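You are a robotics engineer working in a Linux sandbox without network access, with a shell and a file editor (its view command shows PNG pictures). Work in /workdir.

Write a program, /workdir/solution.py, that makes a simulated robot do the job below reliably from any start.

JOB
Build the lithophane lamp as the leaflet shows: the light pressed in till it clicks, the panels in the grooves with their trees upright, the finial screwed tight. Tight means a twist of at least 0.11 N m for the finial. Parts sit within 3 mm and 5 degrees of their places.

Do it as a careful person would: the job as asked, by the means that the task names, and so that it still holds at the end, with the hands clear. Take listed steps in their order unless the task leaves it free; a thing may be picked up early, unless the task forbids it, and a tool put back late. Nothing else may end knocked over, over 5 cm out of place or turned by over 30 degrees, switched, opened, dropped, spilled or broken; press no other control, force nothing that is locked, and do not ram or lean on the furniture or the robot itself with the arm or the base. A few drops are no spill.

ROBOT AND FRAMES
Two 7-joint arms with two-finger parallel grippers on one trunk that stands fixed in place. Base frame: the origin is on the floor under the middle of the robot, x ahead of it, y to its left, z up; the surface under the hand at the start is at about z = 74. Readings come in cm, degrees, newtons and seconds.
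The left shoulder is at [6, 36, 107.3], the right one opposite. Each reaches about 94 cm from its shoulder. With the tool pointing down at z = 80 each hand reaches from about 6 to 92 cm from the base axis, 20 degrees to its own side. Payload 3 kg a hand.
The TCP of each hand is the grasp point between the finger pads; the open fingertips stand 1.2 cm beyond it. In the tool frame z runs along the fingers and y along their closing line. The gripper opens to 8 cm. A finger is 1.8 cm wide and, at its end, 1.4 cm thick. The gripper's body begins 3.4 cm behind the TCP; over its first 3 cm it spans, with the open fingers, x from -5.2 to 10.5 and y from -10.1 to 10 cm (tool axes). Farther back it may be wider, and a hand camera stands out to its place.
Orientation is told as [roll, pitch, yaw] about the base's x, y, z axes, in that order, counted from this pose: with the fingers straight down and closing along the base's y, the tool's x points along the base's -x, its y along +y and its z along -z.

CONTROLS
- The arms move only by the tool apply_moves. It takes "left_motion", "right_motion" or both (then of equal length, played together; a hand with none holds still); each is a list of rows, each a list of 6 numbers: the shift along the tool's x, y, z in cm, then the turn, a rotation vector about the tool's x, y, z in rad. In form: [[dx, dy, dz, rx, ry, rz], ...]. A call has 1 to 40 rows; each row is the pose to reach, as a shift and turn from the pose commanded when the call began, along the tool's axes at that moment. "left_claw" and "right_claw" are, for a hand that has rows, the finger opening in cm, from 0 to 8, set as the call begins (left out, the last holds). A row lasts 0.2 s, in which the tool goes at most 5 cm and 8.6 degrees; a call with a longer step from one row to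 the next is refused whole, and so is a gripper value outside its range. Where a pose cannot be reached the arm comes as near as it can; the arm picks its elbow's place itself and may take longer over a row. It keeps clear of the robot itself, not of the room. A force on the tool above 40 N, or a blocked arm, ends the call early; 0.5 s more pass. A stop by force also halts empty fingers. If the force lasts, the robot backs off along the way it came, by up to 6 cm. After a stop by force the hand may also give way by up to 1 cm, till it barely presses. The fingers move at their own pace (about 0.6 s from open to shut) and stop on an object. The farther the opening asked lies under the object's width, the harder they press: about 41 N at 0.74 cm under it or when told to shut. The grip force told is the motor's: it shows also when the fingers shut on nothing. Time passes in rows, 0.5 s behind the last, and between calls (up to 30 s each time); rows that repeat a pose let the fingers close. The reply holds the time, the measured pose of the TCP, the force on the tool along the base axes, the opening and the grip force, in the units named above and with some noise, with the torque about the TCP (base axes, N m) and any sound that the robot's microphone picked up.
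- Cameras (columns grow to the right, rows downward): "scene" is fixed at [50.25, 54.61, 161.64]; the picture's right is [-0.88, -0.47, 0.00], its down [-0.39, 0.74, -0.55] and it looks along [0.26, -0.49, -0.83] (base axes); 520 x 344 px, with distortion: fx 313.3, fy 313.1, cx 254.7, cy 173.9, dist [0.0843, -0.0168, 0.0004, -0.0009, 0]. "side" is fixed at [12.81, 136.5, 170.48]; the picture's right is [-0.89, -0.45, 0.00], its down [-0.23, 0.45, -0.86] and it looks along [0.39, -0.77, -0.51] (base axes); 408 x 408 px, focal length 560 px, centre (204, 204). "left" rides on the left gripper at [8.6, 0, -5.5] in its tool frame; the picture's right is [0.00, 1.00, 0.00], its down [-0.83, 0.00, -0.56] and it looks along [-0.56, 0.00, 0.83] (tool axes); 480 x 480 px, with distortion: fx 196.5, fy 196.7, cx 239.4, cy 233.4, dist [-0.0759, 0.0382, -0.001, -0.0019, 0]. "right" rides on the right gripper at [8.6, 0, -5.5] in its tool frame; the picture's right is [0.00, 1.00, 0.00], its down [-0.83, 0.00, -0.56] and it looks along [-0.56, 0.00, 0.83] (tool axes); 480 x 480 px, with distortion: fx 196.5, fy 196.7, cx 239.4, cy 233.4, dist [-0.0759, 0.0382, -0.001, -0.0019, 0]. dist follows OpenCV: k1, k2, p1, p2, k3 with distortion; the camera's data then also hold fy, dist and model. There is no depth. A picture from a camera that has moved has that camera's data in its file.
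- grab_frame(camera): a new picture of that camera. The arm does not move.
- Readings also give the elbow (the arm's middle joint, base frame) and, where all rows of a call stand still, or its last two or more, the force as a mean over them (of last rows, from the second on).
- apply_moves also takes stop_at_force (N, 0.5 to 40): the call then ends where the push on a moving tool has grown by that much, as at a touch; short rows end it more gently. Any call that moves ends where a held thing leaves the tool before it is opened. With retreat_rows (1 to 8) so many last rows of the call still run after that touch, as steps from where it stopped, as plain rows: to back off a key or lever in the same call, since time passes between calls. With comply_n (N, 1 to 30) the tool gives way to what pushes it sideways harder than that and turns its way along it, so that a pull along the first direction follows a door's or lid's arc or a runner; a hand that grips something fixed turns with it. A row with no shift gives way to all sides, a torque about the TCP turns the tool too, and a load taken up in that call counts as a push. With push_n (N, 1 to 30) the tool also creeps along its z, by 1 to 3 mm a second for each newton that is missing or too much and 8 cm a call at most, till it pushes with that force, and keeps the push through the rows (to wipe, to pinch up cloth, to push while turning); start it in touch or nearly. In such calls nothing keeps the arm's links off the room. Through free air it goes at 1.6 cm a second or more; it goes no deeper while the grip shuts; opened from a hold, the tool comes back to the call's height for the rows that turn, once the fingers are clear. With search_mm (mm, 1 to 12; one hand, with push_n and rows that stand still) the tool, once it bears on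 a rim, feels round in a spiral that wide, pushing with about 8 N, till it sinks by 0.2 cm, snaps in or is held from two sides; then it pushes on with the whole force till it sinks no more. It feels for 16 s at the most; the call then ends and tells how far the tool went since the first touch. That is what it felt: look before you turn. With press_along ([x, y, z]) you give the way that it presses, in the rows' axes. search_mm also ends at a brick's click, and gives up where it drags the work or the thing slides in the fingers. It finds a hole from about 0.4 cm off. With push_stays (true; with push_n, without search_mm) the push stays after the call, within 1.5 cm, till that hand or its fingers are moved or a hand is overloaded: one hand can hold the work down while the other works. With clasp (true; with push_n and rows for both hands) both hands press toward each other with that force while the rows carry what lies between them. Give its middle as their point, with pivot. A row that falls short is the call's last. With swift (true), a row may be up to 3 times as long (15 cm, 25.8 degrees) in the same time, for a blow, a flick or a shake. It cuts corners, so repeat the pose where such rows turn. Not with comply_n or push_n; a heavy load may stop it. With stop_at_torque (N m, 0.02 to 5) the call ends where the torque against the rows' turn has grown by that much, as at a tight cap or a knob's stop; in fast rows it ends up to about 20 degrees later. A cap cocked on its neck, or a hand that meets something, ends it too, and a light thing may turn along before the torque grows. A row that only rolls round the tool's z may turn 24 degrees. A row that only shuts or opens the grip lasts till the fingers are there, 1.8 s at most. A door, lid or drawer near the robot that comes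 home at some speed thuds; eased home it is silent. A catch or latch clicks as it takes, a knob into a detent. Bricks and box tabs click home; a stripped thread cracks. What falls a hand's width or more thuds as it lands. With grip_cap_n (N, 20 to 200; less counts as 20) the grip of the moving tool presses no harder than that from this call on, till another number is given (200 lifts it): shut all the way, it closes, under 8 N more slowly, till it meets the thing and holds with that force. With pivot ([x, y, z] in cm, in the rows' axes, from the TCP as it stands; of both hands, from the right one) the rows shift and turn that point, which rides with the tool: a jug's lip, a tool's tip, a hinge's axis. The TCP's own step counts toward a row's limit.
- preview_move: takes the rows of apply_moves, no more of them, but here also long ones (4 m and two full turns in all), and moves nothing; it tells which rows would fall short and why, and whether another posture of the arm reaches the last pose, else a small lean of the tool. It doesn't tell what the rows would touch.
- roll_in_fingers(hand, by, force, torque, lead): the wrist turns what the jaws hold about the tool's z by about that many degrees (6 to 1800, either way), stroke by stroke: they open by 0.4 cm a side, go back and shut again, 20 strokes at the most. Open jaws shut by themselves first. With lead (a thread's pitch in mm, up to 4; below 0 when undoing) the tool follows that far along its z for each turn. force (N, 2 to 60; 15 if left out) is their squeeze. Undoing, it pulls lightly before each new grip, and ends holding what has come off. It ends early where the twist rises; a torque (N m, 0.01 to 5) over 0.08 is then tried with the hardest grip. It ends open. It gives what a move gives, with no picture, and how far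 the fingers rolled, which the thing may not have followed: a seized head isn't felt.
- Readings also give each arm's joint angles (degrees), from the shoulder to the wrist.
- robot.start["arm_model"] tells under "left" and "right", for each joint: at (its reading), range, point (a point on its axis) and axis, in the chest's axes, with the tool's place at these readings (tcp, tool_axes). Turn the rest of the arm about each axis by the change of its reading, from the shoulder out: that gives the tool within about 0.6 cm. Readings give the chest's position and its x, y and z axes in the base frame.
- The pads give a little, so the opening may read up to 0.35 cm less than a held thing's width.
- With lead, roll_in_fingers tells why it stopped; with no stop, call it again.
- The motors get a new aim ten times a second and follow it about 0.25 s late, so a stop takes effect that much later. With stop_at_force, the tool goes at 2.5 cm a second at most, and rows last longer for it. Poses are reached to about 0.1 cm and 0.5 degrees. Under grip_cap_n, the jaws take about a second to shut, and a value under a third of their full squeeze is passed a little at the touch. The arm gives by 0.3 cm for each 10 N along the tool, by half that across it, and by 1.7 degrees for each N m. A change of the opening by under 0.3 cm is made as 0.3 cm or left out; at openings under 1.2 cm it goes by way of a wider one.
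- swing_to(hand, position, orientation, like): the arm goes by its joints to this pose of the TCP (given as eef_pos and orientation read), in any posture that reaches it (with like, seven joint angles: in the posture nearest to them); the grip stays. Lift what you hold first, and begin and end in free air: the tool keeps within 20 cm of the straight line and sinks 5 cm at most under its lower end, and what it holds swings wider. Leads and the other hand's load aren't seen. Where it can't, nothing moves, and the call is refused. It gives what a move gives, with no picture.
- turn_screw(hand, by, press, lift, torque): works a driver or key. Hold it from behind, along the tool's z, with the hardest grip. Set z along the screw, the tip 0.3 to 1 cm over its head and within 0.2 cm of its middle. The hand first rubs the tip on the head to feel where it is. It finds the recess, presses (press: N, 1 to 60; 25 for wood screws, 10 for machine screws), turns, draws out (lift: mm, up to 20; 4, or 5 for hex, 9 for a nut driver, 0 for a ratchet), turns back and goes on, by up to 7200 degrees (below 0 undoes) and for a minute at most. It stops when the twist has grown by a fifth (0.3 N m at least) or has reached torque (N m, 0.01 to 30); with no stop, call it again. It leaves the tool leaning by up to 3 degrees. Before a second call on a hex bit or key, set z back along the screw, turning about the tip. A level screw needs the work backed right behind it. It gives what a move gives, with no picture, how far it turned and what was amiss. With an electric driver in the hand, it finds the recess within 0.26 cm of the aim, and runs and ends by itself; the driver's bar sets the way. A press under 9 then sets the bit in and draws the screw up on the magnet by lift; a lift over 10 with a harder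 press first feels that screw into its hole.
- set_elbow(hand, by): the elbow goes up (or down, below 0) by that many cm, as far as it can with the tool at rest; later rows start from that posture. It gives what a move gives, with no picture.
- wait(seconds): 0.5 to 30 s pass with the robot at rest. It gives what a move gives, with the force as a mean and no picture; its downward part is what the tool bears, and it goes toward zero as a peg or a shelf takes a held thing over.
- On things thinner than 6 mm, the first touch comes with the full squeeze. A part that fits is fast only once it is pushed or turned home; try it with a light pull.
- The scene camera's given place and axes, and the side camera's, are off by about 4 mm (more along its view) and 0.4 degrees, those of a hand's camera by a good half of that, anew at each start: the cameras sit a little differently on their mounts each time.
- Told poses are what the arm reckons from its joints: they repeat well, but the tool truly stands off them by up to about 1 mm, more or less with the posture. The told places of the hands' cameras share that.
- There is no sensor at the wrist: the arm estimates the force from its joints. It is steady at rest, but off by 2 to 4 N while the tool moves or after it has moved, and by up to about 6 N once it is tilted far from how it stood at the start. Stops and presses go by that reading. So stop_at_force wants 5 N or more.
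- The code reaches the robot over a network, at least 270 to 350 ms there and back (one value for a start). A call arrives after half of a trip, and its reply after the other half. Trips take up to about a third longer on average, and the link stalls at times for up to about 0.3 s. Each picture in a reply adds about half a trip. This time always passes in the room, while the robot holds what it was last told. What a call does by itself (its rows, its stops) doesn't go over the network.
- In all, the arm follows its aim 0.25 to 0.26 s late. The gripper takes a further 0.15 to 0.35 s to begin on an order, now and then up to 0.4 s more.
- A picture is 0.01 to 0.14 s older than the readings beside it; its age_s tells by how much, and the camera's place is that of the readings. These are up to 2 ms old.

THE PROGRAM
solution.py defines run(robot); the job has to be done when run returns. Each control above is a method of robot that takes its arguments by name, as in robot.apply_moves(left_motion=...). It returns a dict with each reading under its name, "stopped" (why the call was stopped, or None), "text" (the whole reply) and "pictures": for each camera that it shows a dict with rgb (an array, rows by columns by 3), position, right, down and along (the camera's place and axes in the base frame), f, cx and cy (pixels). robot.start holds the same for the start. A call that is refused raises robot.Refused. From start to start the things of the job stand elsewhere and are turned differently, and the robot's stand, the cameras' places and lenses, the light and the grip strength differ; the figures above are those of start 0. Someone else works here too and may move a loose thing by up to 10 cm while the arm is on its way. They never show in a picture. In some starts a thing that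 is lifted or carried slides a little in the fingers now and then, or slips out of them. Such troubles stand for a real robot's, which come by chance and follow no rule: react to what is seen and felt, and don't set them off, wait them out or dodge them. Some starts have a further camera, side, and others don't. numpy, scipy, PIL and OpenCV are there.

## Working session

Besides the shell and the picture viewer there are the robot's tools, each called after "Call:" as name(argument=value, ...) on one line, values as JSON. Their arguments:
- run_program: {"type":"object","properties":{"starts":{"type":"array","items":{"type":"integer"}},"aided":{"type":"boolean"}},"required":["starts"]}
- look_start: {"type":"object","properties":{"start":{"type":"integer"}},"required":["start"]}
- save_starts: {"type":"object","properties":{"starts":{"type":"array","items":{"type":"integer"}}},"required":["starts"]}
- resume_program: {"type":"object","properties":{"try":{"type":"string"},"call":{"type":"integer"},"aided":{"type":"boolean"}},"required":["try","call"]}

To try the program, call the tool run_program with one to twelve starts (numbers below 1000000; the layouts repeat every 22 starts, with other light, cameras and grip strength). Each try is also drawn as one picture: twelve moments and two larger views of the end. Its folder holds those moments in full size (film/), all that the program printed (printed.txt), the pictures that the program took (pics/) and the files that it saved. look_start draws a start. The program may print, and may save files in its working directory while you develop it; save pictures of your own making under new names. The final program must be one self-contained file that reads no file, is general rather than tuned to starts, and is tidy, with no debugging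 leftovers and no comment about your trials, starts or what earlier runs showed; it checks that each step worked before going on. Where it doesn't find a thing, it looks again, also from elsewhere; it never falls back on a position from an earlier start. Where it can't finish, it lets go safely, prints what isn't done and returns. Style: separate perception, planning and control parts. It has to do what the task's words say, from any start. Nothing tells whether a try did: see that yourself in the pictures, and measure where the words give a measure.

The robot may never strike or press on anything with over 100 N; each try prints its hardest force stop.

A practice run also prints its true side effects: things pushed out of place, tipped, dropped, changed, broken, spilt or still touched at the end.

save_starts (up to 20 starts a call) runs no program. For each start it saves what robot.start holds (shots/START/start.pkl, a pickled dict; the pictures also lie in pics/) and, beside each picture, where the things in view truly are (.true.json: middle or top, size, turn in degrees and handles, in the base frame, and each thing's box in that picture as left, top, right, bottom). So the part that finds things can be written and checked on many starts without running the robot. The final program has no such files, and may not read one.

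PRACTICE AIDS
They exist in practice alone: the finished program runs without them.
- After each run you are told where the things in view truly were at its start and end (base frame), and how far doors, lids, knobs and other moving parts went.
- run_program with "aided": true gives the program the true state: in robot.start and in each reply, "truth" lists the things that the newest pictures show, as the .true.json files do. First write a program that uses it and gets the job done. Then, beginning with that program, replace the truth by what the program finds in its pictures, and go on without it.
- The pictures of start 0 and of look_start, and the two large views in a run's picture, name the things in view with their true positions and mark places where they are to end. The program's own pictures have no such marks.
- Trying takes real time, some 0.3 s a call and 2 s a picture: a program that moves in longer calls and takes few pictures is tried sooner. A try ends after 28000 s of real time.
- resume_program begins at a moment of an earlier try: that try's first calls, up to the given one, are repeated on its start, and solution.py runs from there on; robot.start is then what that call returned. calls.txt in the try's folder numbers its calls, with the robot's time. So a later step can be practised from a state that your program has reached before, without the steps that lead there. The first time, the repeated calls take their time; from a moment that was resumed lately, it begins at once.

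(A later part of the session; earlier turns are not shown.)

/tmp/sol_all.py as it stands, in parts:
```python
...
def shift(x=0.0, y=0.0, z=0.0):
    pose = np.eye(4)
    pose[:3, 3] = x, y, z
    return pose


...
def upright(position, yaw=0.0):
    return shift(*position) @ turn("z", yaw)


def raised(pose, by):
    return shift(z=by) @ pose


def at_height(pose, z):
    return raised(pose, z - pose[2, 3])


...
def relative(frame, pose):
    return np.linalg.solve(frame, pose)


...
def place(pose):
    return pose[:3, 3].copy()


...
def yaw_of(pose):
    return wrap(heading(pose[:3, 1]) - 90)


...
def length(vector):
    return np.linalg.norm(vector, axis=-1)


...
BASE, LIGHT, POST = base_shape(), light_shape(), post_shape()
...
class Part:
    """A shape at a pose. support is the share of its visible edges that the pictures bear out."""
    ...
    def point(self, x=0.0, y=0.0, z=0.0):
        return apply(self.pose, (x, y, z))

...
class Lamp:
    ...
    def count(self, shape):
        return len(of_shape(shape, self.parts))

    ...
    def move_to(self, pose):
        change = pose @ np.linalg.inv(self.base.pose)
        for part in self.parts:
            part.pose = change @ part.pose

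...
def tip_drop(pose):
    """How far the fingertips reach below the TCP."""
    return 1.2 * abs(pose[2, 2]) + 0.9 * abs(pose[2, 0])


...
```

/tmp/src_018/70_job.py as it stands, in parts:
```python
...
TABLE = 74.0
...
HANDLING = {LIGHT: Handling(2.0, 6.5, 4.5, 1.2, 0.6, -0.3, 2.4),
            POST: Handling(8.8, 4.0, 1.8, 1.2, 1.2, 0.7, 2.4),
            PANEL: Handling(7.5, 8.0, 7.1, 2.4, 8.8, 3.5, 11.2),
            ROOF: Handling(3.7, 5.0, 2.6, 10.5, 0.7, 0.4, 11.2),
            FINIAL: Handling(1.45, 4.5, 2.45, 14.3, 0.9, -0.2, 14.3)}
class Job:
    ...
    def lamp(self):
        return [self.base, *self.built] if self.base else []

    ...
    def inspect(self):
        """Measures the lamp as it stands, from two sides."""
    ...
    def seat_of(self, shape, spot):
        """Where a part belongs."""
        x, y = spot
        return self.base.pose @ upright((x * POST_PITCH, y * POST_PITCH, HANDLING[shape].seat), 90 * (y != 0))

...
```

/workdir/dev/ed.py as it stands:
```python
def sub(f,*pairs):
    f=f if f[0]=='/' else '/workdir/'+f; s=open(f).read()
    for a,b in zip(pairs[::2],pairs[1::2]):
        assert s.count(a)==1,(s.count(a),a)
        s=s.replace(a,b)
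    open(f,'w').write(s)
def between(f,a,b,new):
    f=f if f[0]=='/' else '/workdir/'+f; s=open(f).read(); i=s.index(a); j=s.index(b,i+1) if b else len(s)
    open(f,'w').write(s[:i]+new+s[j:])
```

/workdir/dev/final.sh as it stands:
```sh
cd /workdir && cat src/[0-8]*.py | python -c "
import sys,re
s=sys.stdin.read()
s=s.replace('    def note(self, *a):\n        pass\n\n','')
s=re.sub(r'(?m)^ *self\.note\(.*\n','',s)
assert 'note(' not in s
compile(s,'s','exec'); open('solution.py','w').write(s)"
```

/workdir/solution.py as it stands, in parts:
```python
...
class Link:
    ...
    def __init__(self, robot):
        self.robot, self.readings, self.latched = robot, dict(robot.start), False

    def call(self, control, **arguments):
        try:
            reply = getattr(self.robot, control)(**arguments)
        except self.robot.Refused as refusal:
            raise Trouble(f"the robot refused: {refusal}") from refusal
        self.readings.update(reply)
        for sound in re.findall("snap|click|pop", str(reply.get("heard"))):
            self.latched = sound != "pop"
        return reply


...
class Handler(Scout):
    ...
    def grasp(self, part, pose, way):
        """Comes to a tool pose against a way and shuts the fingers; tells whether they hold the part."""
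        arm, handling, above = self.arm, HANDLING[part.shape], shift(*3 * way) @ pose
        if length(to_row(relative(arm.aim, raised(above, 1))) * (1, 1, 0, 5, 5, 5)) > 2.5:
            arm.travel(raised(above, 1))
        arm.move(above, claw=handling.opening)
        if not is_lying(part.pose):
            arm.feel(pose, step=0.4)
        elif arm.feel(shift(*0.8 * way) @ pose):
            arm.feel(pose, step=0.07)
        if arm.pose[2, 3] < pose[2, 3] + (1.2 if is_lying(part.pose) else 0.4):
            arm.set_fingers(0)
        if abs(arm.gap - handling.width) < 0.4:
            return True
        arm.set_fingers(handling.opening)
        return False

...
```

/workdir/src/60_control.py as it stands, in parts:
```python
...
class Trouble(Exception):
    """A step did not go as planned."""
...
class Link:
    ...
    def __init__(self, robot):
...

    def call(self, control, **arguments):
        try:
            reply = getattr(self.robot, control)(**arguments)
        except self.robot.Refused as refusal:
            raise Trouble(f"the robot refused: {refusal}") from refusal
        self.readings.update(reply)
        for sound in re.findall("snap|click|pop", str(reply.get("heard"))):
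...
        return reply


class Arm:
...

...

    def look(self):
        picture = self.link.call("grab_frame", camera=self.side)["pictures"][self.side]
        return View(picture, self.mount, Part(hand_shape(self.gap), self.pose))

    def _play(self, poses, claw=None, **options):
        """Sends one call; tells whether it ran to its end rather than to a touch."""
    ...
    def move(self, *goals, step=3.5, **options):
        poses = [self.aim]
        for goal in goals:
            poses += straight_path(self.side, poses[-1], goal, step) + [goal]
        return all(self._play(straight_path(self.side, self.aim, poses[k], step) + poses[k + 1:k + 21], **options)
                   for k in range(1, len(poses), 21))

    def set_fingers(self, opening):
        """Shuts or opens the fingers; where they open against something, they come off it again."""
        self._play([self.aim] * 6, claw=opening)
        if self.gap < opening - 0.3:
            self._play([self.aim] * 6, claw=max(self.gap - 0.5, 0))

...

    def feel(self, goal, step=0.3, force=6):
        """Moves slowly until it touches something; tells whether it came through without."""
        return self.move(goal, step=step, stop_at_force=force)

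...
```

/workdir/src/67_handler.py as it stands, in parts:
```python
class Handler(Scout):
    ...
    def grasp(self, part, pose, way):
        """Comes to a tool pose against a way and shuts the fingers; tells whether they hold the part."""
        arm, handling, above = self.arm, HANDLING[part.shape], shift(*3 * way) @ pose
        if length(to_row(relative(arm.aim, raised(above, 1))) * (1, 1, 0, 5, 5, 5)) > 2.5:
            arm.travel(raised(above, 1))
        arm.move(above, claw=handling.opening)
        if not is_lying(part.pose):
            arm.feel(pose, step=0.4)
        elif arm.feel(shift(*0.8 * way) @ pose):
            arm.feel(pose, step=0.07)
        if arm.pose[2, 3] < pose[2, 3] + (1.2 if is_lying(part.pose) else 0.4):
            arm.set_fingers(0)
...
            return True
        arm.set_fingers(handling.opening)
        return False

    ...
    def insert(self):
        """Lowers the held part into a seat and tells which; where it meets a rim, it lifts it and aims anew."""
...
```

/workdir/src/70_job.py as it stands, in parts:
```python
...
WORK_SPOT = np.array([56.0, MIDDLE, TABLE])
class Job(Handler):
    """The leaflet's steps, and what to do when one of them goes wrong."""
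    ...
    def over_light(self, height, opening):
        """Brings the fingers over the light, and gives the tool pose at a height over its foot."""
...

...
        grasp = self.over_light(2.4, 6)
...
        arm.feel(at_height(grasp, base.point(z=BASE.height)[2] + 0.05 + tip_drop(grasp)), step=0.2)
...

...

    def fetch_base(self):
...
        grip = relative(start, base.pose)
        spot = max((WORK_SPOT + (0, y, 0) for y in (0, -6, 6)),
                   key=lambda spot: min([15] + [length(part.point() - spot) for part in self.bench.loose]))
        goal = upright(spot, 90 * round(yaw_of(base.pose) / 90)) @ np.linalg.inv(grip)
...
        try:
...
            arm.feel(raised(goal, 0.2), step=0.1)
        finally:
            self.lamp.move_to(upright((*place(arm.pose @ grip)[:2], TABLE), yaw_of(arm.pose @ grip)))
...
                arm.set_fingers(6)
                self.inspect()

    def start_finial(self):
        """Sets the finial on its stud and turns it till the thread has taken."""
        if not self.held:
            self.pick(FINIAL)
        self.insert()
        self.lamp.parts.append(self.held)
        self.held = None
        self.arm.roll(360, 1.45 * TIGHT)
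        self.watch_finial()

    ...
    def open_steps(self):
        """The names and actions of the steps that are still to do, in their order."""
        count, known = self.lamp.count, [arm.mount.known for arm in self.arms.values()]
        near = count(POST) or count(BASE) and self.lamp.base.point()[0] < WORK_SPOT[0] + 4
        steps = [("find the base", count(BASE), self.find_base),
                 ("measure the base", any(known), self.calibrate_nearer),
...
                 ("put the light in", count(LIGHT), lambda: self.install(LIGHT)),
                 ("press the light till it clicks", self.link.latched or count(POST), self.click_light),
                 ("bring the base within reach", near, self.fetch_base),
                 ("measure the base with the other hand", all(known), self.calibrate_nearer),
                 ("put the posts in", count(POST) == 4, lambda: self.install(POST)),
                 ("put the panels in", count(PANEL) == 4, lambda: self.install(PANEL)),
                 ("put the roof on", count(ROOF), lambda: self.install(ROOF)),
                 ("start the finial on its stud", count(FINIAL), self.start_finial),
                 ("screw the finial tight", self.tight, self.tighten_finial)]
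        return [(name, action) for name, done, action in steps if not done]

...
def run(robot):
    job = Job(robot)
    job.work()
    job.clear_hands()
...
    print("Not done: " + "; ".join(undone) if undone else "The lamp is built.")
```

```bash
cd /workdir && python - <<'E'
exec(open('dev/ed.py').read())
if 'sprung' not in open('src/60_control.py').read():
  sub('src/60_control.py',
'''        self.robot, self.readings, self.latched = robot, dict(robot.start), False
''','''        self.robot, self.readings = robot, dict(robot.start)
        self.latched = self.sprung = False
''',
'''            self.latched = sound != "pop"
''','''            self.latched, self.sprung = sound != "pop", sound == "pop"
''',
'''    def look(self):
''','''    def holds(self, shape):
        return abs(self.gap - HANDLING[shape].width) < 0.4

    def look(self):
''',
'''    def feel(self, goal''','''    def shut_gently(self):
        """Meets what is between the fingers slowly, and only then grips it hard."""
        for cap in (20, 200):
            self._play([self.aim] * 7, claw=0, grip_cap_n=cap)

    def feel(self, goal''')
  sub('src/67_handler.py','''        if abs(arm.gap - handling.width) < 0.4:
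''','''        if arm.holds(part.shape):
''')
  between('src/70_job.py','    def fetch_base','    def start_finial','''    def grip_light(self):
        """Grips the light where it stands out of the base."""
        grasp = self.over_light(2.4, 6)
        arm, (base, light) = self.arm, self.lamp.parts
        arm.feel(at_height(grasp, base.point(z=BASE.height)[2] + 0.05 + tip_drop(grasp)), step=0.2)
        arm.shut_gently()
        self.origin, self.grip = light.pose, relative(arm.pose, light.pose)

    def lift_light_out(self):
        """Takes the light out after its catch has let go, as it only clicks when it is put in anew."""
        if not self.arm.holds(LIGHT):
            self.grip_light()
        self.held, self.link.sprung = self.lamp.parts.pop(), False
        self.arm.move(raised(self.arm.aim, 3), step=0.5)

    def fetch_base(self):
        """Carries the base by its light to where both hands reach it, for as long as the catch holds."""
        self.grip_light()
        arm, base, start = self.arm, self.lamp.base, self.arm.pose
        grip = relative(start, base.pose)
        spot = max((WORK_SPOT + (0, y, 0) for y in (0, -6, 6)),
                   key=lambda spot: min([15] + [length(part.point() - spot) for part in self.bench.loose]))
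        goal = upright(spot, 90 * round(yaw_of(base.pose) / 90)) @ np.linalg.inv(grip)
        clear = shift(-np.clip(start[0, 3] - spot[0], 0, 13)) @ start
        try:
            for pose, step in ((start, 0.5), (clear, 1.5), (goal, 1.5)):
                if self.link.latched:
                    arm.move(raised(pose, 1.5), step=step)
            if self.link.sprung:
                raise Trouble("the light has come loose")
            arm.feel(raised(goal, 0.2), step=0.1)
        finally:
            self.lamp.move_to(upright((*place(arm.pose @ grip)[:2], TABLE), yaw_of(arm.pose @ grip)))
            if self.link.latched or not arm.holds(LIGHT):
                arm.set_fingers(6)
                self.inspect()

''')
  sub('src/70_job.py','''                 ("put the light in", count(LIGHT)''','''                 ("lift the loose light out", not self.link.sprung or count(POST), self.lift_light_out),
                 ("put the light in", count(LIGHT)''',
'''    undone = [name for name, _ in job.open_steps()]
''','''    undone = [name for name, _ in job.open_steps()] + ["keep the light clicked in"] * job.link.sprung
''')
E
cat > /tmp/pop2.py <<'E'

# the resumed moment: open fingers round the clicked light; shut them fast, as in the failed try
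_gl=Job.grip_light; _first=[1]
def _g(self):
    if _first:
        _first.pop(); self.arm.set_fingers(0); light=self.lamp.parts[1]
        self.origin,self.grip=light.pose,relative(self.arm.pose,light.pose)
        n=0
        rng=np.random.default_rng(0); home=self.arm.aim
        while self.link.latched and n<200:
            n+=1; self.arm.set_fingers(6); self.arm.move(home@shift(0,rng.normal(0,.1))); self.arm.set_fingers(0)
        print('pop after',n,self.link.sprung)
    else: _gl(self)
Job.grip_light=_g
_i2=Job.__init__
def _i3(self,robot):
    _i2(self,robot); self.link.latched=True
    if not self.lamp.count(LIGHT): self.lamp.parts.insert(1,Part(LIGHT,self.lamp.seat_of(LIGHT,(0,0))))
Job.__init__=_i3
_os=Job.open_steps
Job.open_steps=lambda self:[] if self.lamp.count(POST) else _os(self)
E
python dev/res.py runs/034_start221 /tmp/pop2.py
```

```text
(no output)
```

Call:
resume_program(try="033_start221", call=64, aided=true)

```text
start 221: the program ran to its end; ended at 482 s after 145 calls; force stops 0; side effects: none; picture: runs/038_start221/film.png
truly, at the start (base frame, cm): lamp base middle [79.8, 11.4, 75.2], turned -72.0 degrees; grooved post middle [75.0, -16.4, 79.6], turned -94.0 degrees; picture panel middle [73.3, -5.8, 78.6], turned -94.0 degrees; grooved post middle [83.4, -16.9, 79.6], turned -94.0 degrees; picture panel middle [77.7, -6.1, 78.6], turned -94.0 degrees; grooved post middle [74.5, -24.4, 79.6], turned -94.0 degrees; picture panel middle [82.1, -6.3, 78.6], turned -94.0 degrees; grooved post middle [82.9, -24.9, 79.6], turned -94.0 degrees; picture panel middle [86.5, -6.6, 78.6], turned -94.0 degrees; lamp roof middle [78.4, 42.9, 76.9], turned -84.0 degrees; puck light middle [84.4, 28.4, 75.6],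 turned -84.0 degrees; finial middle [75.5, 27.5, 76.1], turned -84.0 degrees; lamp panel board middle [79.4, -14.7, 75.2], turned -94.0 degrees; orange t-shirt middle [81.1, -47.2, 77.6], its own corners (two of the hem, then the upper outer ends) [[81.6, -55.1, 74.5], [80.7, -47.9, 74.5], [90.9, -42.2, 74.5], [73.4, -52.6, 74.5]], the middle of its top edge [83.4, -38.8, 74.9], 21% lying open; laundry bin middle [82.0, -47.5, 78.2], turned 0.0 degrees; lamp roof board middle [79.0, 36.9, 74.3], turned -84.0 degrees
truly, at the end (base frame, cm): lamp base middle [56.1, 4.0, 75.2], turned -90.0 degrees; grooved post middle [60.1, 8.0, 80.2], turned 0.0 degrees; picture panel middle [73.3, -5.8, 78.6], turned -94.0 degrees; grooved post middle [83.4, -16.9, 79.6], turned -94.0 degrees; picture panel middle [77.7, -6.1, 78.6], turned -94.0 degrees; grooved post middle [74.5, -24.4, 79.6], turned -94.0 degrees; picture panel middle [82.1, -6.3, 78.6], turned -94.0 degrees; grooved post middle [82.9, -24.9, 79.6], turned -94.0 degrees; picture panel middle [86.5, -6.6, 78.6], turned -94.0 degrees; lamp roof middle [78.4, 42.9, 76.9], turned -84.0 degrees; puck light middle [56.1, 4.0, 76.2], turned -105.0 degrees; finial middle [75.5, 27.5, 76.1], turned -84.0 degrees; lamp roof board middle [79.0, 36.9, 74.3], turned -84.0 degrees; orange t-shirt middle [81.1, -47.2, 77.6], its own corners (two of the hem, then the upper outer ends) [[81.6, -55.1, 74.5], [80.7, -47.9, 74.5], [90.9, -42.2, 74.5], [73.4, -52.6, 74.5]], the middle of its top edge [83.4, -38.8, 74.9], 21% lying open; lamp panel board middle [79.4, -14.7, 75.2], turned -94.0 degrees; laundry bin middle [82.0, -47.5, 78.2], turned 0.0 degrees
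pop after 27 True
bring the base within reach: the light has come loose
The lamp is built.
```

```bash
cd /workdir && cut -c1-170 runs/038_start221/spy.txt | head -50
```

```text
83 330.2   ! [79.59, 11.36, 77.62] [-1.3, 0.6, 0.3]  pop 
83 330.2 ## trouble bring the base within reach the light has come loose
84 332.6 insert
87 344.4 watch_held
88 344.4     light [79.67 11.4  78.98] s0.32 err [ 0.07  0.   -0.12] yaw 0.0 lean 0.5/0
88 344.4     lamp [79.55 11.35 75.18] s0.29 err [-0.05  0.05 -0.02] yaw 0.3 lean 0.0/0
89 347.3 ## aim light [79.55 11.35 76.78] s0.00 err [ 0.05 -0.05 -0.52] yaw 0.0 lean 0.0/1
90 349.8 watch_held
91 349.8     light [79.52 11.37 76.34] s0.21 err [-0.08 -0.03 -0.06] yaw 0.0 lean 0.3/1
91 349.8     lamp [79.53 11.37 75.19] s0.30 err [-0.07  0.07 -0.01] yaw 0.3 lean 0.2/0
91 349.8 ## sunk 0.441
92 353.2 inspect
97 363.3     lamp [79.55 11.33 75.14] s0.31 err [-0.05  0.03 -0.06] yaw 0.4 lean 0.1/0
97 363.3 ## check light [79.53 11.35 76.29] s0.27 err [-0.07  0.05 -0.01] yaw 0.0 lean 0.3/0 0.154
100 370.0     lamp [79.5  11.36 75.22] s0.29 err [-0.1   0.06  0.02] yaw 0.5 lean 0.1/0
105 382.1   ! [79.6, 11.29, 78.42] [-10.3, 3.3, 18.8]  snap 
105 382.1 ## click True 1.05 [-10.3   3.3  18.8]
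109 388.6     lamp [79.49 11.36 75.22] s0.28 err [-0.11  0.06  0.02] yaw 0.5 lean 0.1/0
117 411.6 inspect
122 421.8     lamp [56.02  4.   75.16] s0.32 err [-0.08 -0.   -0.04] yaw -0.1 lean 0.1/0
122 421.8 pick post
127 435.1     post [ 75.09 -16.59  79.42] s0.31 err [ 0.09 -0.19 -0.18] yaw -0.2 lean 0.1/0
127 435.1 ## measure post [ 75.09 -16.59  79.42] s0.31 err [ 0.09 -0.19 -0.18] yaw -0.2 lean 0.1/0
132 447.4 insert
134 456.7 watch_held
135 456.7     post [60.31  8.04 83.48] s0.39 err [ 0.11  0.04 -0.22] yaw -0.4 lean 0.8/0
135 456.7     lamp [56.2   3.95 74.95] s0.33 err [ 0.1  -0.05 -0.25] yaw -0.1 lean 0.1/0
136 459.7 ## aim post [60.26  7.98 81.15] s0.00 err [ 0.16  0.08 -0.75] yaw -0.1 lean 0.1/1
137 462.9 watch_held
138 462.9     post [60.29  8.01 79.97] s0.37 err [ 0.19  0.01 -0.23] yaw -0.5 lean 0.3/1
138 462.9     lamp [56.22  3.96 74.94] s0.34 err [ 0.12 -0.04 -0.26] yaw -0.3 lean 0.1/0
138 462.9 ## sunk 1.187
139 466.3 inspect
144 476.0     lamp [56.25  3.85 74.88] s0.26 err [ 0.15 -0.15 -0.32] yaw -0.2 lean 0.1/0
144 476.0 ## check post [60.32  7.88 79.93] s0.24 err [ 0.22 -0.12 -0.27] yaw -0.4 lean 0.0/0 0.041
```

```bash
cd /workdir && sh dev/final.sh && awk 'length>120' solution.py | wc -l && python - <<'E'
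import ast,re
s=open('solution.py').read(); t=ast.parse(s)
names={n.name for n in ast.walk(t) if isinstance(n,(ast.FunctionDef,ast.ClassDef))}|{x.id for n in t.body if isinstance(n,ast.Assign) for x in ast.walk(n.targets[0]) if isinstance(x,ast.Name)}
print('unused',[n for n in names if len(re.findall(r'\b%s\b'%n,s))<2])
E
```

```text
0
unused []
```

Call:
run_program(starts=[331,335,340,345,346,347,348,349,350,351,352])

```text
start 331: the program ran to its end; ended at 952 s after 329 calls; force stops 0; side effects: none; picture: runs/039_start331/film.png
truly, at the start (base frame, cm): lamp base middle [79.8, 11.3, 75.2], turned -72.0 degrees; grooved post middle [75.0, -16.4, 79.6], turned -94.0 degrees; picture panel middle [73.3, -5.8, 78.6], turned -94.0 degrees; grooved post middle [83.4, -17.0, 79.6], turned -94.0 degrees; picture panel middle [77.7, -6.1, 78.6], turned -94.0 degrees; grooved post middle [74.5, -24.4, 79.6], turned -94.0 degrees; picture panel middle [82.1, -6.4, 78.6], turned -94.0 degrees; grooved post middle [82.9, -25.0, 79.6], turned -94.0 degrees; picture panel middle [86.5, -6.7, 78.6], turned -94.0 degrees; lamp roof middle [78.4, 42.9, 76.9], turned -84.0 degrees; puck light middle [84.4, 28.4, 75.6], turned -84.0 degrees; finial middle [75.5, 27.5, 76.1], turned -84.0 degrees; lamp roof board middle [79.0, 36.9, 74.3], turned -84.0 degrees
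truly, at the end (base frame, cm): lamp base middle [56.1, 3.9, 75.2], turned -85.0 degrees; grooved post middle [51.8, 7.6, 80.2], turned 4.0 degrees; picture panel middle [55.8, 7.9, 80.4], turned 4.0 degrees; grooved post middle [52.4, -0.4, 80.2], turned 4.0 degrees; picture panel middle [60.0, 4.2, 80.4], turned -86.0 degrees; grooved post middle [59.8, 8.2, 80.2], turned 4.0 degrees; picture panel middle [52.1, 3.6, 80.4], turned -86.0 degrees; grooved post middle [60.4, 0.2, 80.2], turned -86.0 degrees; picture panel middle [56.3, -0.1, 80.4], turned 4.0 degrees; lamp roof middle [56.1, 3.9, 86.8], turned -86.0 degrees; puck light middle [56.1, 3.9, 76.2], turned -109.0 degrees; finial middle [56.1, 3.9, 89.9], turned -113.0 degrees; lamp roof board middle [79.0, 36.9, 74.3], turned -84.0 degrees; orange t-shirt middle [81.1, -47.2, 77.6], its own corners (two of the hem, then the upper outer ends) [[81.5, -55.1, 74.5], [80.7, -47.9, 74.5], [90.9, -42.3, 74.5], [73.4, -52.7, 74.5]], the middle of its top edge [83.3, -38.8, 74.9], 21% lying open; lamp panel board middle [79.4, -14.7, 75.2], turned -94.0 degrees; laundry bin middle [82.0, -47.5, 78.2], turned 0.0 degrees
The lamp is built.

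start 335: the program ran to its end; ended at 959 s after 339 calls; force stops 0; side effects: none; picture: runs/039_start335/film.png
truly, at the start (base frame, cm): lamp base middle [78.0, 6.9, 75.2], turned -93.0 degrees; grooved post middle [76.5, -19.6, 79.6], turned -83.0 degrees; picture panel middle [72.8, -9.4, 78.6], turned -83.0 degrees; grooved post middle [84.9, -18.5, 79.6], turned -83.0 degrees; picture panel middle [77.2, -8.9, 78.6], turned -83.0 degrees; grooved post middle [77.5, -27.5, 79.6], turned -83.0 degrees; picture panel middle [81.5, -8.3, 78.6], turned -83.0 degrees; grooved post middle [85.9, -26.4, 79.6], turned -83.0 degrees; picture panel middle [85.9, -7.8, 78.6], turned -83.0 degrees; lamp roof middle [75.8, 41.6, 76.9], turned -76.0 degrees; puck light middle [83.8, 28.1, 75.6], turned -76.0 degrees; finial middle [75.0, 26.0, 76.1], turned -76.0 degrees; lamp panel board middle [80.4, -17.0, 75.2], turned -83.0 degrees; orange t-shirt middle [81.1, -47.2, 77.6], its own corners (two of the hem, then the upper outer ends) [[81.5, -55.1, 74.5], [80.7, -47.9, 74.5], [90.9, -42.3, 74.5], [73.4, -52.7, 74.5]], the middle of its top edge [83.3, -38.8, 74.9], 21% lying open; lamp roof board middle [77.2, 35.8, 74.3], turned -76.0 degrees; laundry bin middle [82.0, -47.5, 78.2], turned 0.0 degrees
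truly, at the end (base frame, cm): lamp base middle [55.9, 4.1, 75.2], turned -97.0 degrees; grooved post middle [60.4, 7.6, 80.2], turned -8.0 degrees; picture panel middle [56.4, 8.0, 80.4], turned -7.0 degrees; grooved post middle [59.4, -0.4, 80.2], turned -98.0 degrees; picture panel middle [59.9, 3.6, 80.4], turned -97.0 degrees; grooved post middle [52.4, 8.5, 80.2], turned -8.0 degrees; picture panel middle [52.0, 4.6, 80.4], turned -97.0 degrees; grooved post middle [51.5, 0.6, 80.2], turned -8.0 degrees; picture panel middle [55.4, 0.1, 80.4], turned -7.0 degrees; lamp roof middle [55.9, 4.1, 86.8], turned -97.0 degrees; puck light middle [55.9, 4.1, 76.2], turned -113.0 degrees; finial middle [55.9, 4.1, 89.9], turned -114.0 degrees; lamp roof board middle [77.2, 35.8, 74.3], turned -76.0 degrees; orange t-shirt middle [81.1, -47.2, 77.6], its own corners (two of the hem, then the upper outer ends) [[81.5, -55.1, 74.5], [80.7, -47.9, 74.5], [90.9, -42.3, 74.5], [73.4, -52.7, 74.5]], the middle of its top edge [83.3, -38.8, 74.9], 21% lying open; lamp panel board middle [80.4, -17.0, 75.2], turned -83.0 degrees; laundry bin middle [82.0, -47.5, 78.2], turned 0.0 degrees
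put the light in: no hand can get at the light
The lamp is built.

start 340: the program ran to its end; ended at 946 s after 330 calls; force stops 0; side effects: none; picture: runs/039_start340/film.png
truly, at the start (base frame, cm): lamp base middle [79.6, 11.5, 75.2], turned -98.0 degrees; grooved post middle [74.6, -18.0, 79.6], turned -94.0 degrees; picture panel middle [72.9, -7.4, 78.6], turned -94.0 degrees; grooved post middle [83.0, -18.6, 79.6], turned -94.0 degrees; picture panel middle [77.3, -7.7, 78.6], turned -94.0 degrees; grooved post middle [74.1, -26.0, 79.6], turned -94.0 degrees; picture panel middle [81.7, -7.9, 78.6], turned -94.0 degrees; grooved post middle [82.4, -26.5, 79.6], turned -94.0 degrees; picture panel middle [86.1, -8.2, 78.6], turned -94.0 degrees; lamp roof middle [83.1, 41.2, 76.9], turned -89.0 degrees; puck light middle [87.8, 26.3, 75.6], turned -89.0 degrees; finial middle [78.8, 26.1, 76.1], turned -89.0 degrees
truly, at the end (base frame, cm): lamp base middle [56.1, 3.9, 75.2], turned -90.0 degrees; grooved post middle [52.1, 7.9, 80.2], turned -1.0 degrees; picture panel middle [56.1, 7.9, 80.4], turned -1.0 degrees; grooved post middle [52.1, -0.1, 80.2], turned -1.0 degrees; picture panel middle [60.1, 3.9, 80.4], turned -91.0 degrees; grooved post middle [60.1, 7.9, 80.2], turned -1.0 degrees; picture panel middle [52.1, 4.0, 80.4], turned -90.0 degrees; grooved post middle [60.1, -0.1, 80.2], turned -91.0 degrees; picture panel middle [56.1, -0.1, 80.4], turned -1.0 degrees; lamp roof middle [56.1, 3.9, 86.8], turned -91.0 degrees; puck light middle [56.1, 3.9, 76.2], turned -89.0 degrees; finial middle [56.1, 3.9, 89.9], turned -117.0 degrees; orange t-shirt middle [81.1, -47.2, 77.6], its own corners (two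 of the hem, then the upper outer ends) [[81.6, -55.1, 74.5], [80.7, -47.9, 74.5], [90.9, -42.2, 74.5], [73.4, -52.6, 74.5]], the middle of its top edge [83.4, -38.8, 74.9], 21% lying open; lamp panel board middle [78.9, -16.3, 75.2], turned -94.0 degrees; lamp roof board middle [83.2, 35.2, 74.3], turned -89.0 degrees; laundry bin middle [82.0, -47.5, 78.2], turned 0.0 degrees
The lamp is built.

start 345: the program ran to its end; ended at 964 s after 342 calls; force stops 0; side effects: none; picture: runs/039_start345/film.png
truly, at the start (base frame, cm): lamp base middle [81.5, 12.2, 75.2], turned -91.0 degrees; grooved post middle [75.0, -17.7, 79.6], turned -96.0 degrees; picture panel middle [73.7, -7.0, 78.6], turned -96.0 degrees; grooved post middle [83.4, -18.5, 79.6], turned -96.0 degrees; picture panel middle [78.1, -7.4, 78.6], turned -96.0 degrees; grooved post middle [74.2, -25.6, 79.6], turned -96.0 degrees; picture panel middle [82.5, -7.8, 78.6], turned -96.0 degrees; grooved post middle [82.6, -26.5, 79.6], turned -96.0 degrees; picture panel middle [86.8, -8.3, 78.6], turned -96.0 degrees; lamp roof middle [78.1, 42.7, 76.9], turned -83.0 degrees; puck light middle [84.3, 28.3, 75.6], turned -83.0 degrees; finial middle [75.4, 27.2, 76.1], turned -83.0 degrees; lamp roof board middle [78.8, 36.7, 74.3], turned -83.0 degrees; lamp panel board middle [79.4, -16.1, 75.2], turned -96.0 degrees
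truly, at the end (base frame, cm): lamp base middle [56.1, 4.1, 75.2], turned -96.0 degrees; grooved post middle [52.5, 8.5, 80.2], turned -7.0 degrees; picture panel middle [56.5, 8.1, 80.4], turned -6.0 degrees; grooved post middle [51.7, 0.5, 80.2], turned -7.0 degrees; picture panel middle [60.1, 3.6, 80.4], turned -96.0 degrees; grooved post middle [60.5, 7.6, 80.2], turned -7.0 degrees; picture panel middle [52.1, 4.5, 80.4], turned -96.0 degrees; grooved post middle [59.7, -0.3, 80.2], turned -97.0 degrees; picture panel middle [55.6, 0.1, 80.4], turned -6.0 degrees; lamp roof middle [56.1, 4.1, 86.9], turned -96.0 degrees; puck light middle [56.1, 4.1, 76.2], turned -104.0 degrees; finial middle [56.1, 4.1, 89.9], turned -121.0 degrees; lamp roof board middle [78.8, 36.7, 74.3], turned -83.0 degrees; orange t-shirt middle [81.1, -47.2, 77.6], its own corners (two of the hem, then the upper outer ends) [[81.6, -55.1, 74.5], [80.7, -47.9, 74.5], [90.9, -42.2, 74.5], [73.4, -52.6, 74.5]], the middle of its top edge [83.4, -38.8, 74.9], 21% lying open; lamp panel board middle [79.4, -16.1, 75.2], turned -96.0 degrees; laundry bin middle [82.0, -47.5, 78.2], turned 0.0 degrees
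start the finial on its stud: the finial is not where it was
The lamp is built.

start 346: the program ran to its end; ended at 936 s after 330 calls; force stops 0; side effects: none; picture: runs/039_start346/film.png
truly, at the start (base frame, cm): lamp base middle [78.9, 9.9, 75.2], turned -84.0 degrees; grooved post middle [75.0, -18.6, 79.6], turned -90.0 degrees; picture panel middle [72.7, -8.1, 78.6], turned -90.0 degrees; grooved post middle [83.4, -18.7, 79.6], turned -90.0 degrees; picture panel middle [77.1, -8.1, 78.6], turned -90.0 degrees; grooved post middle [75.0, -26.6, 79.6], turned -90.0 degrees; picture panel middle [81.5, -8.1, 78.6], turned -90.0 degrees; grooved post middle [83.4, -26.7, 79.6], turned -90.0 degrees; picture panel middle [85.9, -8.2, 78.6], turned -90.0 degrees; lamp roof middle [82.9, 42.8, 76.9], turned -89.0 degrees; puck light middle [87.7, 27.9, 75.6], turned -89.0 degrees; finial middle [78.7, 27.7, 76.1], turned -89.0 degrees; lamp panel board middle [79.2, -16.6, 75.2], turned -90.0 degrees; lamp roof board middle [83.0, 36.8, 74.3], turned -89.0 degrees
truly, at the end (base frame, cm): lamp base middle [55.9, 3.9, 75.2], turned -90.0 degrees; grooved post middle [51.9, 8.0, 80.2], turned -1.0 degrees; picture panel middle [56.0, 7.9, 80.4], turned -1.0 degrees; grooved post middle [59.9, -0.1, 80.2], turned -91.0 degrees; picture panel middle [59.9, 3.9, 80.4], turned -91.0 degrees; grooved post middle [59.9, 7.9, 80.2], turned -1.0 degrees; picture panel middle [51.9, 4.0, 80.4], turned -91.0 degrees; grooved post middle [51.9, -0.1, 80.2], turned -1.0 degrees; picture panel middle [55.8, -0.1, 80.4], turned -1.0 degrees; lamp roof middle [55.9, 3.9, 86.8], turned -91.0 degrees; puck light middle [55.9, 3.9,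 76.2], turned -105.0 degrees; finial middle [55.9, 3.9, 89.9], turned -116.0 degrees; orange t-shirt middle [81.1, -47.2, 77.6], its own corners (two of the hem, then the upper outer ends) [[81.6, -55.1, 74.5], [80.7, -47.9, 74.5], [90.9, -42.2, 74.5], [73.4, -52.6, 74.5]], the middle of its top edge [83.4, -38.8, 74.9], 21% lying open; lamp panel board middle [79.3, -16.6, 75.2], turned -90.0 degrees; lamp roof board middle [83.0, 36.8, 74.3], turned -89.0 degrees; laundry bin middle [82.0, -47.5, 78.2], turned 0.0 degrees
The lamp is built.

start 347: the program ran to its end; ended at 956 s after 337 calls; force stops 0; side effects: none; picture: runs/039_start347/film.png
truly, at the start (base frame, cm): lamp base middle [81.2, 9.1, 75.2], turned -112.0 degrees; grooved post middle [75.0, -18.9, 79.6], turned -90.0 degrees; picture panel middle [72.5, -8.4, 78.6], turned -90.0 degrees; grooved post middle [83.4, -18.8, 79.6], turned -90.0 degrees; picture panel middle [76.9, -8.3, 78.6], turned -90.0 degrees; grooved post middle [75.0, -26.9, 79.6], turned -90.0 degrees; picture panel middle [81.3, -8.3, 78.6], turned -90.0 degrees; grooved post middle [83.4, -26.8, 79.6], turned -90.0 degrees; picture panel middle [85.7, -8.3, 78.6], turned -90.0 degrees; lamp roof middle [81.4, 42.1, 76.9], turned -88.0 degrees; puck light middle [86.3, 27.2, 75.6], turned -88.0 degrees; finial middle [77.3, 27.0, 76.1], turned -88.0 degrees; lamp panel board middle [79.2, -16.8, 75.2], turned -90.0 degrees; lamp roof board middle [81.6, 36.1, 74.3], turned -88.0 degrees
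truly, at the end (base frame, cm): lamp base middle [56.0, 4.1, 75.2], turned -92.0 degrees; grooved post middle [60.2, 7.9, 80.2], turned -3.0 degrees; picture panel middle [56.2, 8.1, 80.4], turned -3.0 degrees; grooved post middle [59.8, -0.1, 80.2], turned -93.0 degrees; picture panel middle [60.0, 3.9, 80.4], turned -93.0 degrees; grooved post middle [52.2, 8.3, 80.2], turned -3.0 degrees; picture panel middle [52.0, 4.3, 80.4], turned -93.0 degrees; grooved post middle [51.8, 0.3, 80.2], turned -4.0 degrees; picture panel middle [55.8, 0.1, 80.4], turned -3.0 degrees; lamp roof middle [56.0, 4.1, 86.9], turned -93.0 degrees; puck light middle [56.0, 4.1, 76.2], turned -76.0 degrees; finial middle [56.0, 4.1, 89.9], turned -122.0 degrees; lamp roof board middle [81.6, 36.1, 74.3], turned -88.0 degrees; lamp panel board middle [79.0, -16.8, 75.2], turned -90.0 degrees; orange t-shirt middle [81.1, -47.2, 77.6], its own corners (two of the hem, then the upper outer ends) [[81.6, -55.1, 74.5], [80.7, -47.9, 74.5], [90.9, -42.2, 74.5], [73.4, -52.6, 74.5]], the middle of its top edge [83.4, -38.8, 74.9], 21% lying open; laundry bin middle [82.0, -47.5, 78.2], turned 0.0 degrees
The lamp is built.

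start 348: the program ran to its end; ended at 1326 s after 436 calls; force stops 0; side effects: none; picture: runs/039_start348/film.png
truly, at the start (base frame, cm): lamp base middle [80.0, 6.1, 75.2], turned -103.0 degrees; grooved post middle [76.9, -21.2, 79.6], turned -89.0 degrees; picture panel middle [74.2, -10.7, 78.6], turned -89.0 degrees; grooved post middle [85.3, -21.0, 79.6], turned -89.0 degrees; picture panel middle [78.6, -10.6, 78.6], turned -89.0 degrees; grooved post middle [77.1, -29.2, 79.6], turned -89.0 degrees; picture panel middle [83.0, -10.5, 78.6], turned -89.0 degrees; grooved post middle [85.5, -29.0, 79.6], turned -89.0 degrees; picture panel middle [87.4, -10.4, 78.6], turned -89.0 degrees; lamp roof middle [81.4, 43.3, 76.9], turned -92.0 degrees; puck light middle [85.3, 28.1, 75.6], turned -92.0 degrees; finial middle [76.3, 28.4, 76.1], turned -92.0 degrees; lamp panel board middle [81.0, -19.1, 75.2], turned -89.0 degrees; lamp roof board middle [81.1, 37.3, 74.3], turned -92.0 degrees; orange t-shirt middle [81.1, -47.2, 77.6], its own corners (two of the hem, then the upper outer ends) [[81.5, -55.1, 74.5], [80.7, -47.9, 74.5], [90.9, -42.3, 74.5], [73.4, -52.7, 74.5]], the middle of its top edge [83.3, -38.8, 74.9], 21% lying open; laundry bin middle [82.0, -47.5, 78.2], turned 0.0 degrees
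truly, at the end (base frame, cm): lamp base middle [56.0, 4.1, 75.2], turned -105.0 degrees; grooved post middle [60.9, 6.9, 80.2], turned -16.0 degrees; picture panel middle [57.0, 7.9, 80.4], turned -15.0 degrees; grooved post middle [58.8, -0.8, 80.2], turned -106.0 degrees; picture panel middle [59.8, 3.0, 80.4], turned -105.0 degrees; grooved post middle [53.1, 9.0, 80.2], turned -16.0 degrees; picture panel middle [52.1, 5.1, 80.4], turned -105.0 degrees; grooved post middle [51.1, 1.2, 80.2], turned -16.0 degrees; picture panel middle [54.9, 0.2, 80.4], turned -15.0 degrees; lamp roof middle [56.0, 4.1, 86.8], turned -106.0 degrees; puck light middle [56.0, 4.1, 76.2], turned -151.0 degrees; finial middle [56.0, 4.1, 89.9], turned -137.0 degrees; lamp roof board middle [81.1, 37.3, 74.3], turned -92.0 degrees; orange t-shirt middle [81.1, -47.2, 77.6], its own corners (two of the hem, then the upper outer ends) [[81.5, -55.1, 74.5], [80.7, -47.9, 74.5], [90.9, -42.3, 74.5], [73.4, -52.7, 74.5]], the middle of its top edge [83.3, -38.8, 74.9], 21% lying open; lamp panel board middle [81.0, -19.1, 75.2], turned -89.0 degrees; laundry bin middle [82.0, -47.5, 78.2], turned 0.0 degrees
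put the light in: the light is not where it was
put the posts in: the post is not where it was
put the posts in: the post is not where it was
put the posts in: the post is not where it was
The lamp is built.

start 349: the program ran to its end; ended at 971 s after 336 calls; force stops 0; side effects: none; picture: runs/039_start349/film.png
truly, at the start (base frame, cm): lamp base middle [78.4, 12.2, 75.2], turned -79.0 degrees; grooved post middle [73.9, -16.7, 79.6], turned -96.0 degrees; picture panel middle [72.6, -6.0, 78.6], turned -96.0 degrees; grooved post middle [82.3, -17.6, 79.6], turned -96.0 degrees; picture panel middle [77.0, -6.5, 78.6], turned -96.0 degrees; grooved post middle [73.1, -24.7, 79.6], turned -96.0 degrees; picture panel middle [81.4, -6.9, 78.6], turned -96.0 degrees; grooved post middle [81.5, -25.5, 79.6], turned -96.0 degrees; picture panel middle [85.7, -7.4, 78.6], turned -96.0 degrees; lamp roof middle [80.3, 43.4, 76.9], turned -94.0 degrees; puck light middle [83.6, 28.1, 75.6], turned -94.0 degrees; finial middle [74.7, 28.8, 76.1], turned -94.0 degrees; lamp roof board middle [79.8, 37.4, 74.3], turned -94.0 degrees; lamp panel board middle [78.3, -15.2, 75.2], turned -96.0 degrees
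truly, at the end (base frame, cm): lamp base middle [56.1, 4.1, 75.2], turned -108.0 degrees; grooved post middle [53.6, 9.2, 80.2], turned -19.0 degrees; picture panel middle [57.4, 7.9, 80.4], turned -18.0 degrees; grooved post middle [51.1, 1.6, 80.2], turned -19.0 degrees; picture panel middle [59.9, 2.9, 80.4], turned -108.0 degrees; grooved post middle [61.2, 6.7, 80.2], turned -19.0 degrees; picture panel middle [52.3, 5.4, 80.4], turned -109.0 degrees; grooved post middle [58.7, -0.9, 80.2], turned -109.0 degrees; picture panel middle [54.9, 0.3, 80.4], turned -19.0 degrees; lamp roof middle [56.1, 4.1, 86.8], turned -109.0 degrees; puck light middle [56.1, 4.1, 76.2], turned -142.0 degrees; finial middle [56.1, 4.1, 89.9], turned -142.0 degrees; lamp roof board middle [79.8, 37.4, 74.3], turned -94.0 degrees; orange t-shirt middle [81.1, -47.2, 77.6], its own corners (two of the hem, then the upper outer ends) [[81.6, -55.1, 74.5], [80.7, -47.9, 74.5], [90.9, -42.2, 74.5], [73.4, -52.6, 74.5]], the middle of its top edge [83.4, -38.8, 74.9], 21% lying open; lamp panel board middle [78.3, -15.1, 75.2], turned -96.0 degrees; laundry bin middle [82.0, -47.5, 78.2], turned 0.0 degrees
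The lamp is built.

start 350: the program ran to its end; ended at 958 s after 342 calls; force stops 0; side effects: none; picture: runs/039_start350/film.png
truly, at the start (base frame, cm): lamp base middle [79.0, 12.0, 75.2], turned -83.0 degrees; grooved post middle [74.9, -20.7, 79.6], turned -93.0 degrees; picture panel middle [73.1, -10.1, 78.6], turned -93.0 degrees; grooved post middle [83.3, -21.2, 79.6], turned -93.0 degrees; picture panel middle [77.5, -10.3, 78.6], turned -93.0 degrees; grooved post middle [74.5, -28.7, 79.6], turned -93.0 degrees; picture panel middle [81.9, -10.6, 78.6], turned -93.0 degrees; grooved post middle [82.9, -29.1, 79.6], turned -93.0 degrees; picture panel middle [86.3, -10.8, 78.6], turned -93.0 degrees; lamp roof middle [83.5, 42.5, 76.9], turned -94.0 degrees; puck light middle [86.9, 27.2, 75.6], turned -94.0 degrees; finial middle [77.9, 27.8, 76.1], turned -94.0 degrees; lamp panel board middle [79.2, -18.9, 75.2], turned -93.0 degrees; orange t-shirt middle [81.1, -47.2, 77.6], its own corners (two of the hem, then the upper outer ends) [[81.5, -55.1, 74.5], [80.7, -47.9, 74.5], [90.9, -42.3, 74.5], [73.4, -52.7, 74.5]], the middle of its top edge [83.3, -38.8, 74.9], 21% lying open; laundry bin middle [82.0, -47.5, 78.2], turned 0.0 degrees
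truly, at the end (base frame, cm): lamp base middle [55.9, 3.9, 75.2], turned -90.0 degrees; grooved post middle [51.9, 7.9, 80.2], turned 0.0 degrees; picture panel middle [55.9, 7.9, 80.4], turned 0.0 degrees; grooved post middle [51.9, -0.2, 80.2], turned -1.0 degrees; picture panel middle [59.9, 3.9, 80.4], turned -90.0 degrees; grooved post middle [59.9, 7.9, 80.2], turned -1.0 degrees; picture panel middle [51.9, 3.8, 80.4], turned -90.0 degrees; grooved post middle [59.9, -0.1, 80.2], turned -91.0 degrees; picture panel middle [55.9, -0.1, 80.4], turned 0.0 degrees; lamp roof middle [55.9, 3.8, 86.9], turned -91.0 degrees; puck light middle [55.9, 3.9, 76.2], turned -109.0 degrees; finial middle [55.9, 3.8, 89.9], turned -118.0 degrees; lamp panel board middle [79.3, -18.9, 75.2], turned -93.0 degrees; orange t-shirt middle [81.1, -47.2, 77.6], its own corners (two of the hem, then the upper outer ends) [[81.5, -55.1, 74.5], [80.7, -47.9, 74.5], [90.9, -42.3, 74.5], [73.4, -52.7, 74.5]], the middle of its top edge [83.3, -38.8, 74.9], 21% lying open; lamp roof board middle [83.0, 36.5, 74.3], turned -94.0 degrees; laundry bin middle [82.0, -47.5, 78.2], turned 0.0 degrees
start the finial on its stud: the finial is not where it was
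The lamp is built.

start 351: the program ran to its end; ended at 1006 s after 348 calls; force stops 0; side effects: none; picture: runs/039_start351/film.png
truly, at the start (base frame, cm): lamp base middle [81.0, 9.5, 75.2], turned -89.0 degrees; grooved post middle [73.9, -17.2, 79.6], turned -96.0 degrees; picture panel middle [72.6, -6.5, 78.6], turned -96.0 degrees; grooved post middle [82.3, -18.0, 79.6], turned -96.0 degrees; picture panel middle [77.0, -6.9, 78.6], turned -96.0 degrees; grooved post middle [73.2, -25.1, 79.6], turned -96.0 degrees; picture panel middle [81.4, -7.3, 78.6], turned -96.0 degrees; grooved post middle [81.5, -25.9, 79.6], turned -96.0 degrees; picture panel middle [85.7, -7.8, 78.6], turned -96.0 degrees; lamp roof middle [76.8, 41.9, 76.9], turned -80.0 degrees; puck light middle [83.8, 27.9, 75.6], turned -80.0 degrees; finial middle [74.9, 26.3, 76.1], turned -80.0 degrees; lamp panel board middle [78.3, -15.6, 75.2], turned -96.0 degrees; lamp roof board middle [77.8, 36.0, 74.3], turned -80.0 degrees
truly, at the end (base frame, cm): lamp base middle [56.0, 4.1, 75.2], turned -96.0 degrees; grooved post middle [52.5, 8.5, 80.2], turned -7.0 degrees; picture panel middle [56.5, 8.0, 80.4], turned -7.0 degrees; grooved post middle [51.6, 0.5, 80.2], turned -7.0 degrees; picture panel middle [60.0, 3.6, 80.4], turned -97.0 degrees; grooved post middle [60.5, 7.6, 80.2], turned -7.0 degrees; picture panel middle [52.1, 4.5, 80.4], turned -97.0 degrees; grooved post middle [59.5, -0.4, 80.2], turned -98.0 degrees; picture panel middle [55.5, 0.1, 80.4], turned -7.0 degrees; lamp roof middle [56.0, 4.1, 86.8], turned -97.0 degrees; puck light middle [56.0, 4.1, 76.2], turned -100.0 degrees; finial middle [56.0, 4.1, 89.9],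 turned -119.0 degrees; lamp roof board middle [77.8, 36.0, 74.3], turned -80.0 degrees; lamp panel board middle [78.3, -15.6, 75.2], turned -96.0 degrees; orange t-shirt middle [81.1, -47.2, 77.6], its own corners (two of the hem, then the upper outer ends) [[81.6, -55.1, 74.5], [80.7, -47.9, 74.5], [90.9, -42.2, 74.5], [73.4, -52.6, 74.5]], the middle of its top edge [83.4, -38.8, 74.9], 21% lying open; laundry bin middle [82.0, -47.5, 78.2], turned 0.0 degrees
put the posts in: the part slipped out of the fingers
The lamp is built.

start 352: the program ran to its end; ended at 959 s after 332 calls; force stops 0; side effects: none; picture: runs/039_start352/film.png
truly, at the start (base frame, cm): lamp base middle [81.0, 8.7, 75.2], turned -65.0 degrees; grooved post middle [73.7, -18.4, 79.6], turned -99.0 degrees; picture panel middle [73.1, -7.6, 78.6], turned -99.0 degrees; grooved post middle [82.0, -19.7, 79.6], turned -99.0 degrees; picture panel middle [77.4, -8.3, 78.6], turned -99.0 degrees; grooved post middle [72.5, -26.2, 79.6], turned -99.0 degrees; picture panel middle [81.7, -9.0, 78.6], turned -99.0 degrees; grooved post middle [80.7, -27.6, 79.6], turned -99.0 degrees; picture panel middle [86.1, -9.7, 78.6], turned -99.0 degrees; lamp roof middle [78.1, 41.2, 76.9], turned -86.0 degrees; puck light middle [83.6, 26.5, 75.6], turned -86.0 degrees; finial middle [74.6, 25.9, 76.1], turned -86.0 degrees; lamp panel board middle [78.2, -17.1, 75.2], turned -99.0 degrees; lamp roof board middle [78.5, 35.2, 74.3], turned -86.0 degrees; orange t-shirt middle [81.1, -47.2, 77.6], its own corners (two of the hem, then the upper outer ends) [[81.6, -55.1, 74.5], [80.7, -47.9, 74.5], [90.9, -42.2, 74.5], [73.4, -52.6, 74.5]], the middle of its top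 edge [83.4, -38.8, 74.9], 21% lying open; laundry bin middle [82.0, -47.5, 78.2], turned 0.0 degrees
truly, at the end (base frame, cm): lamp base middle [56.1, 3.9, 75.2], turned -94.0 degrees; grooved post middle [52.4, 8.2, 80.2], turned -5.0 degrees; picture panel middle [56.4, 7.9, 80.4], turned -4.0 degrees; grooved post middle [51.8, 0.2, 80.2], turned -5.0 degrees; picture panel middle [60.1, 3.6, 80.4], turned -94.0 degrees; grooved post middle [60.4, 7.6, 80.2], turned -5.0 degrees; picture panel middle [52.1, 4.2, 80.4], turned -94.0 degrees; grooved post middle [59.8, -0.4, 80.2], turned -95.0 degrees; picture panel middle [55.8, -0.1, 80.4], turned -4.0 degrees; lamp roof middle [56.1, 3.9, 86.8], turned -95.0 degrees; puck light middle [56.1, 3.9, 76.2], turned -129.0 degrees; finial middle [56.1, 3.9, 89.9], turned -121.0 degrees; lamp roof board middle [78.5, 35.2, 74.3], turned -86.0 degrees; lamp panel board middle [78.2, -17.0, 75.2], turned -99.0 degrees; orange t-shirt middle [81.1, -47.2, 77.6], its own corners (two of the hem, then the upper outer ends) [[81.6, -55.1, 74.5], [80.7, -47.9, 74.5], [90.9, -42.2, 74.5], [73.4, -52.6, 74.5]], the middle of its top edge [83.4, -38.8, 74.9], 21% lying open; laundry bin middle [82.0, -47.5, 78.2], turned 0.0 degrees
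The lamp is built.
```

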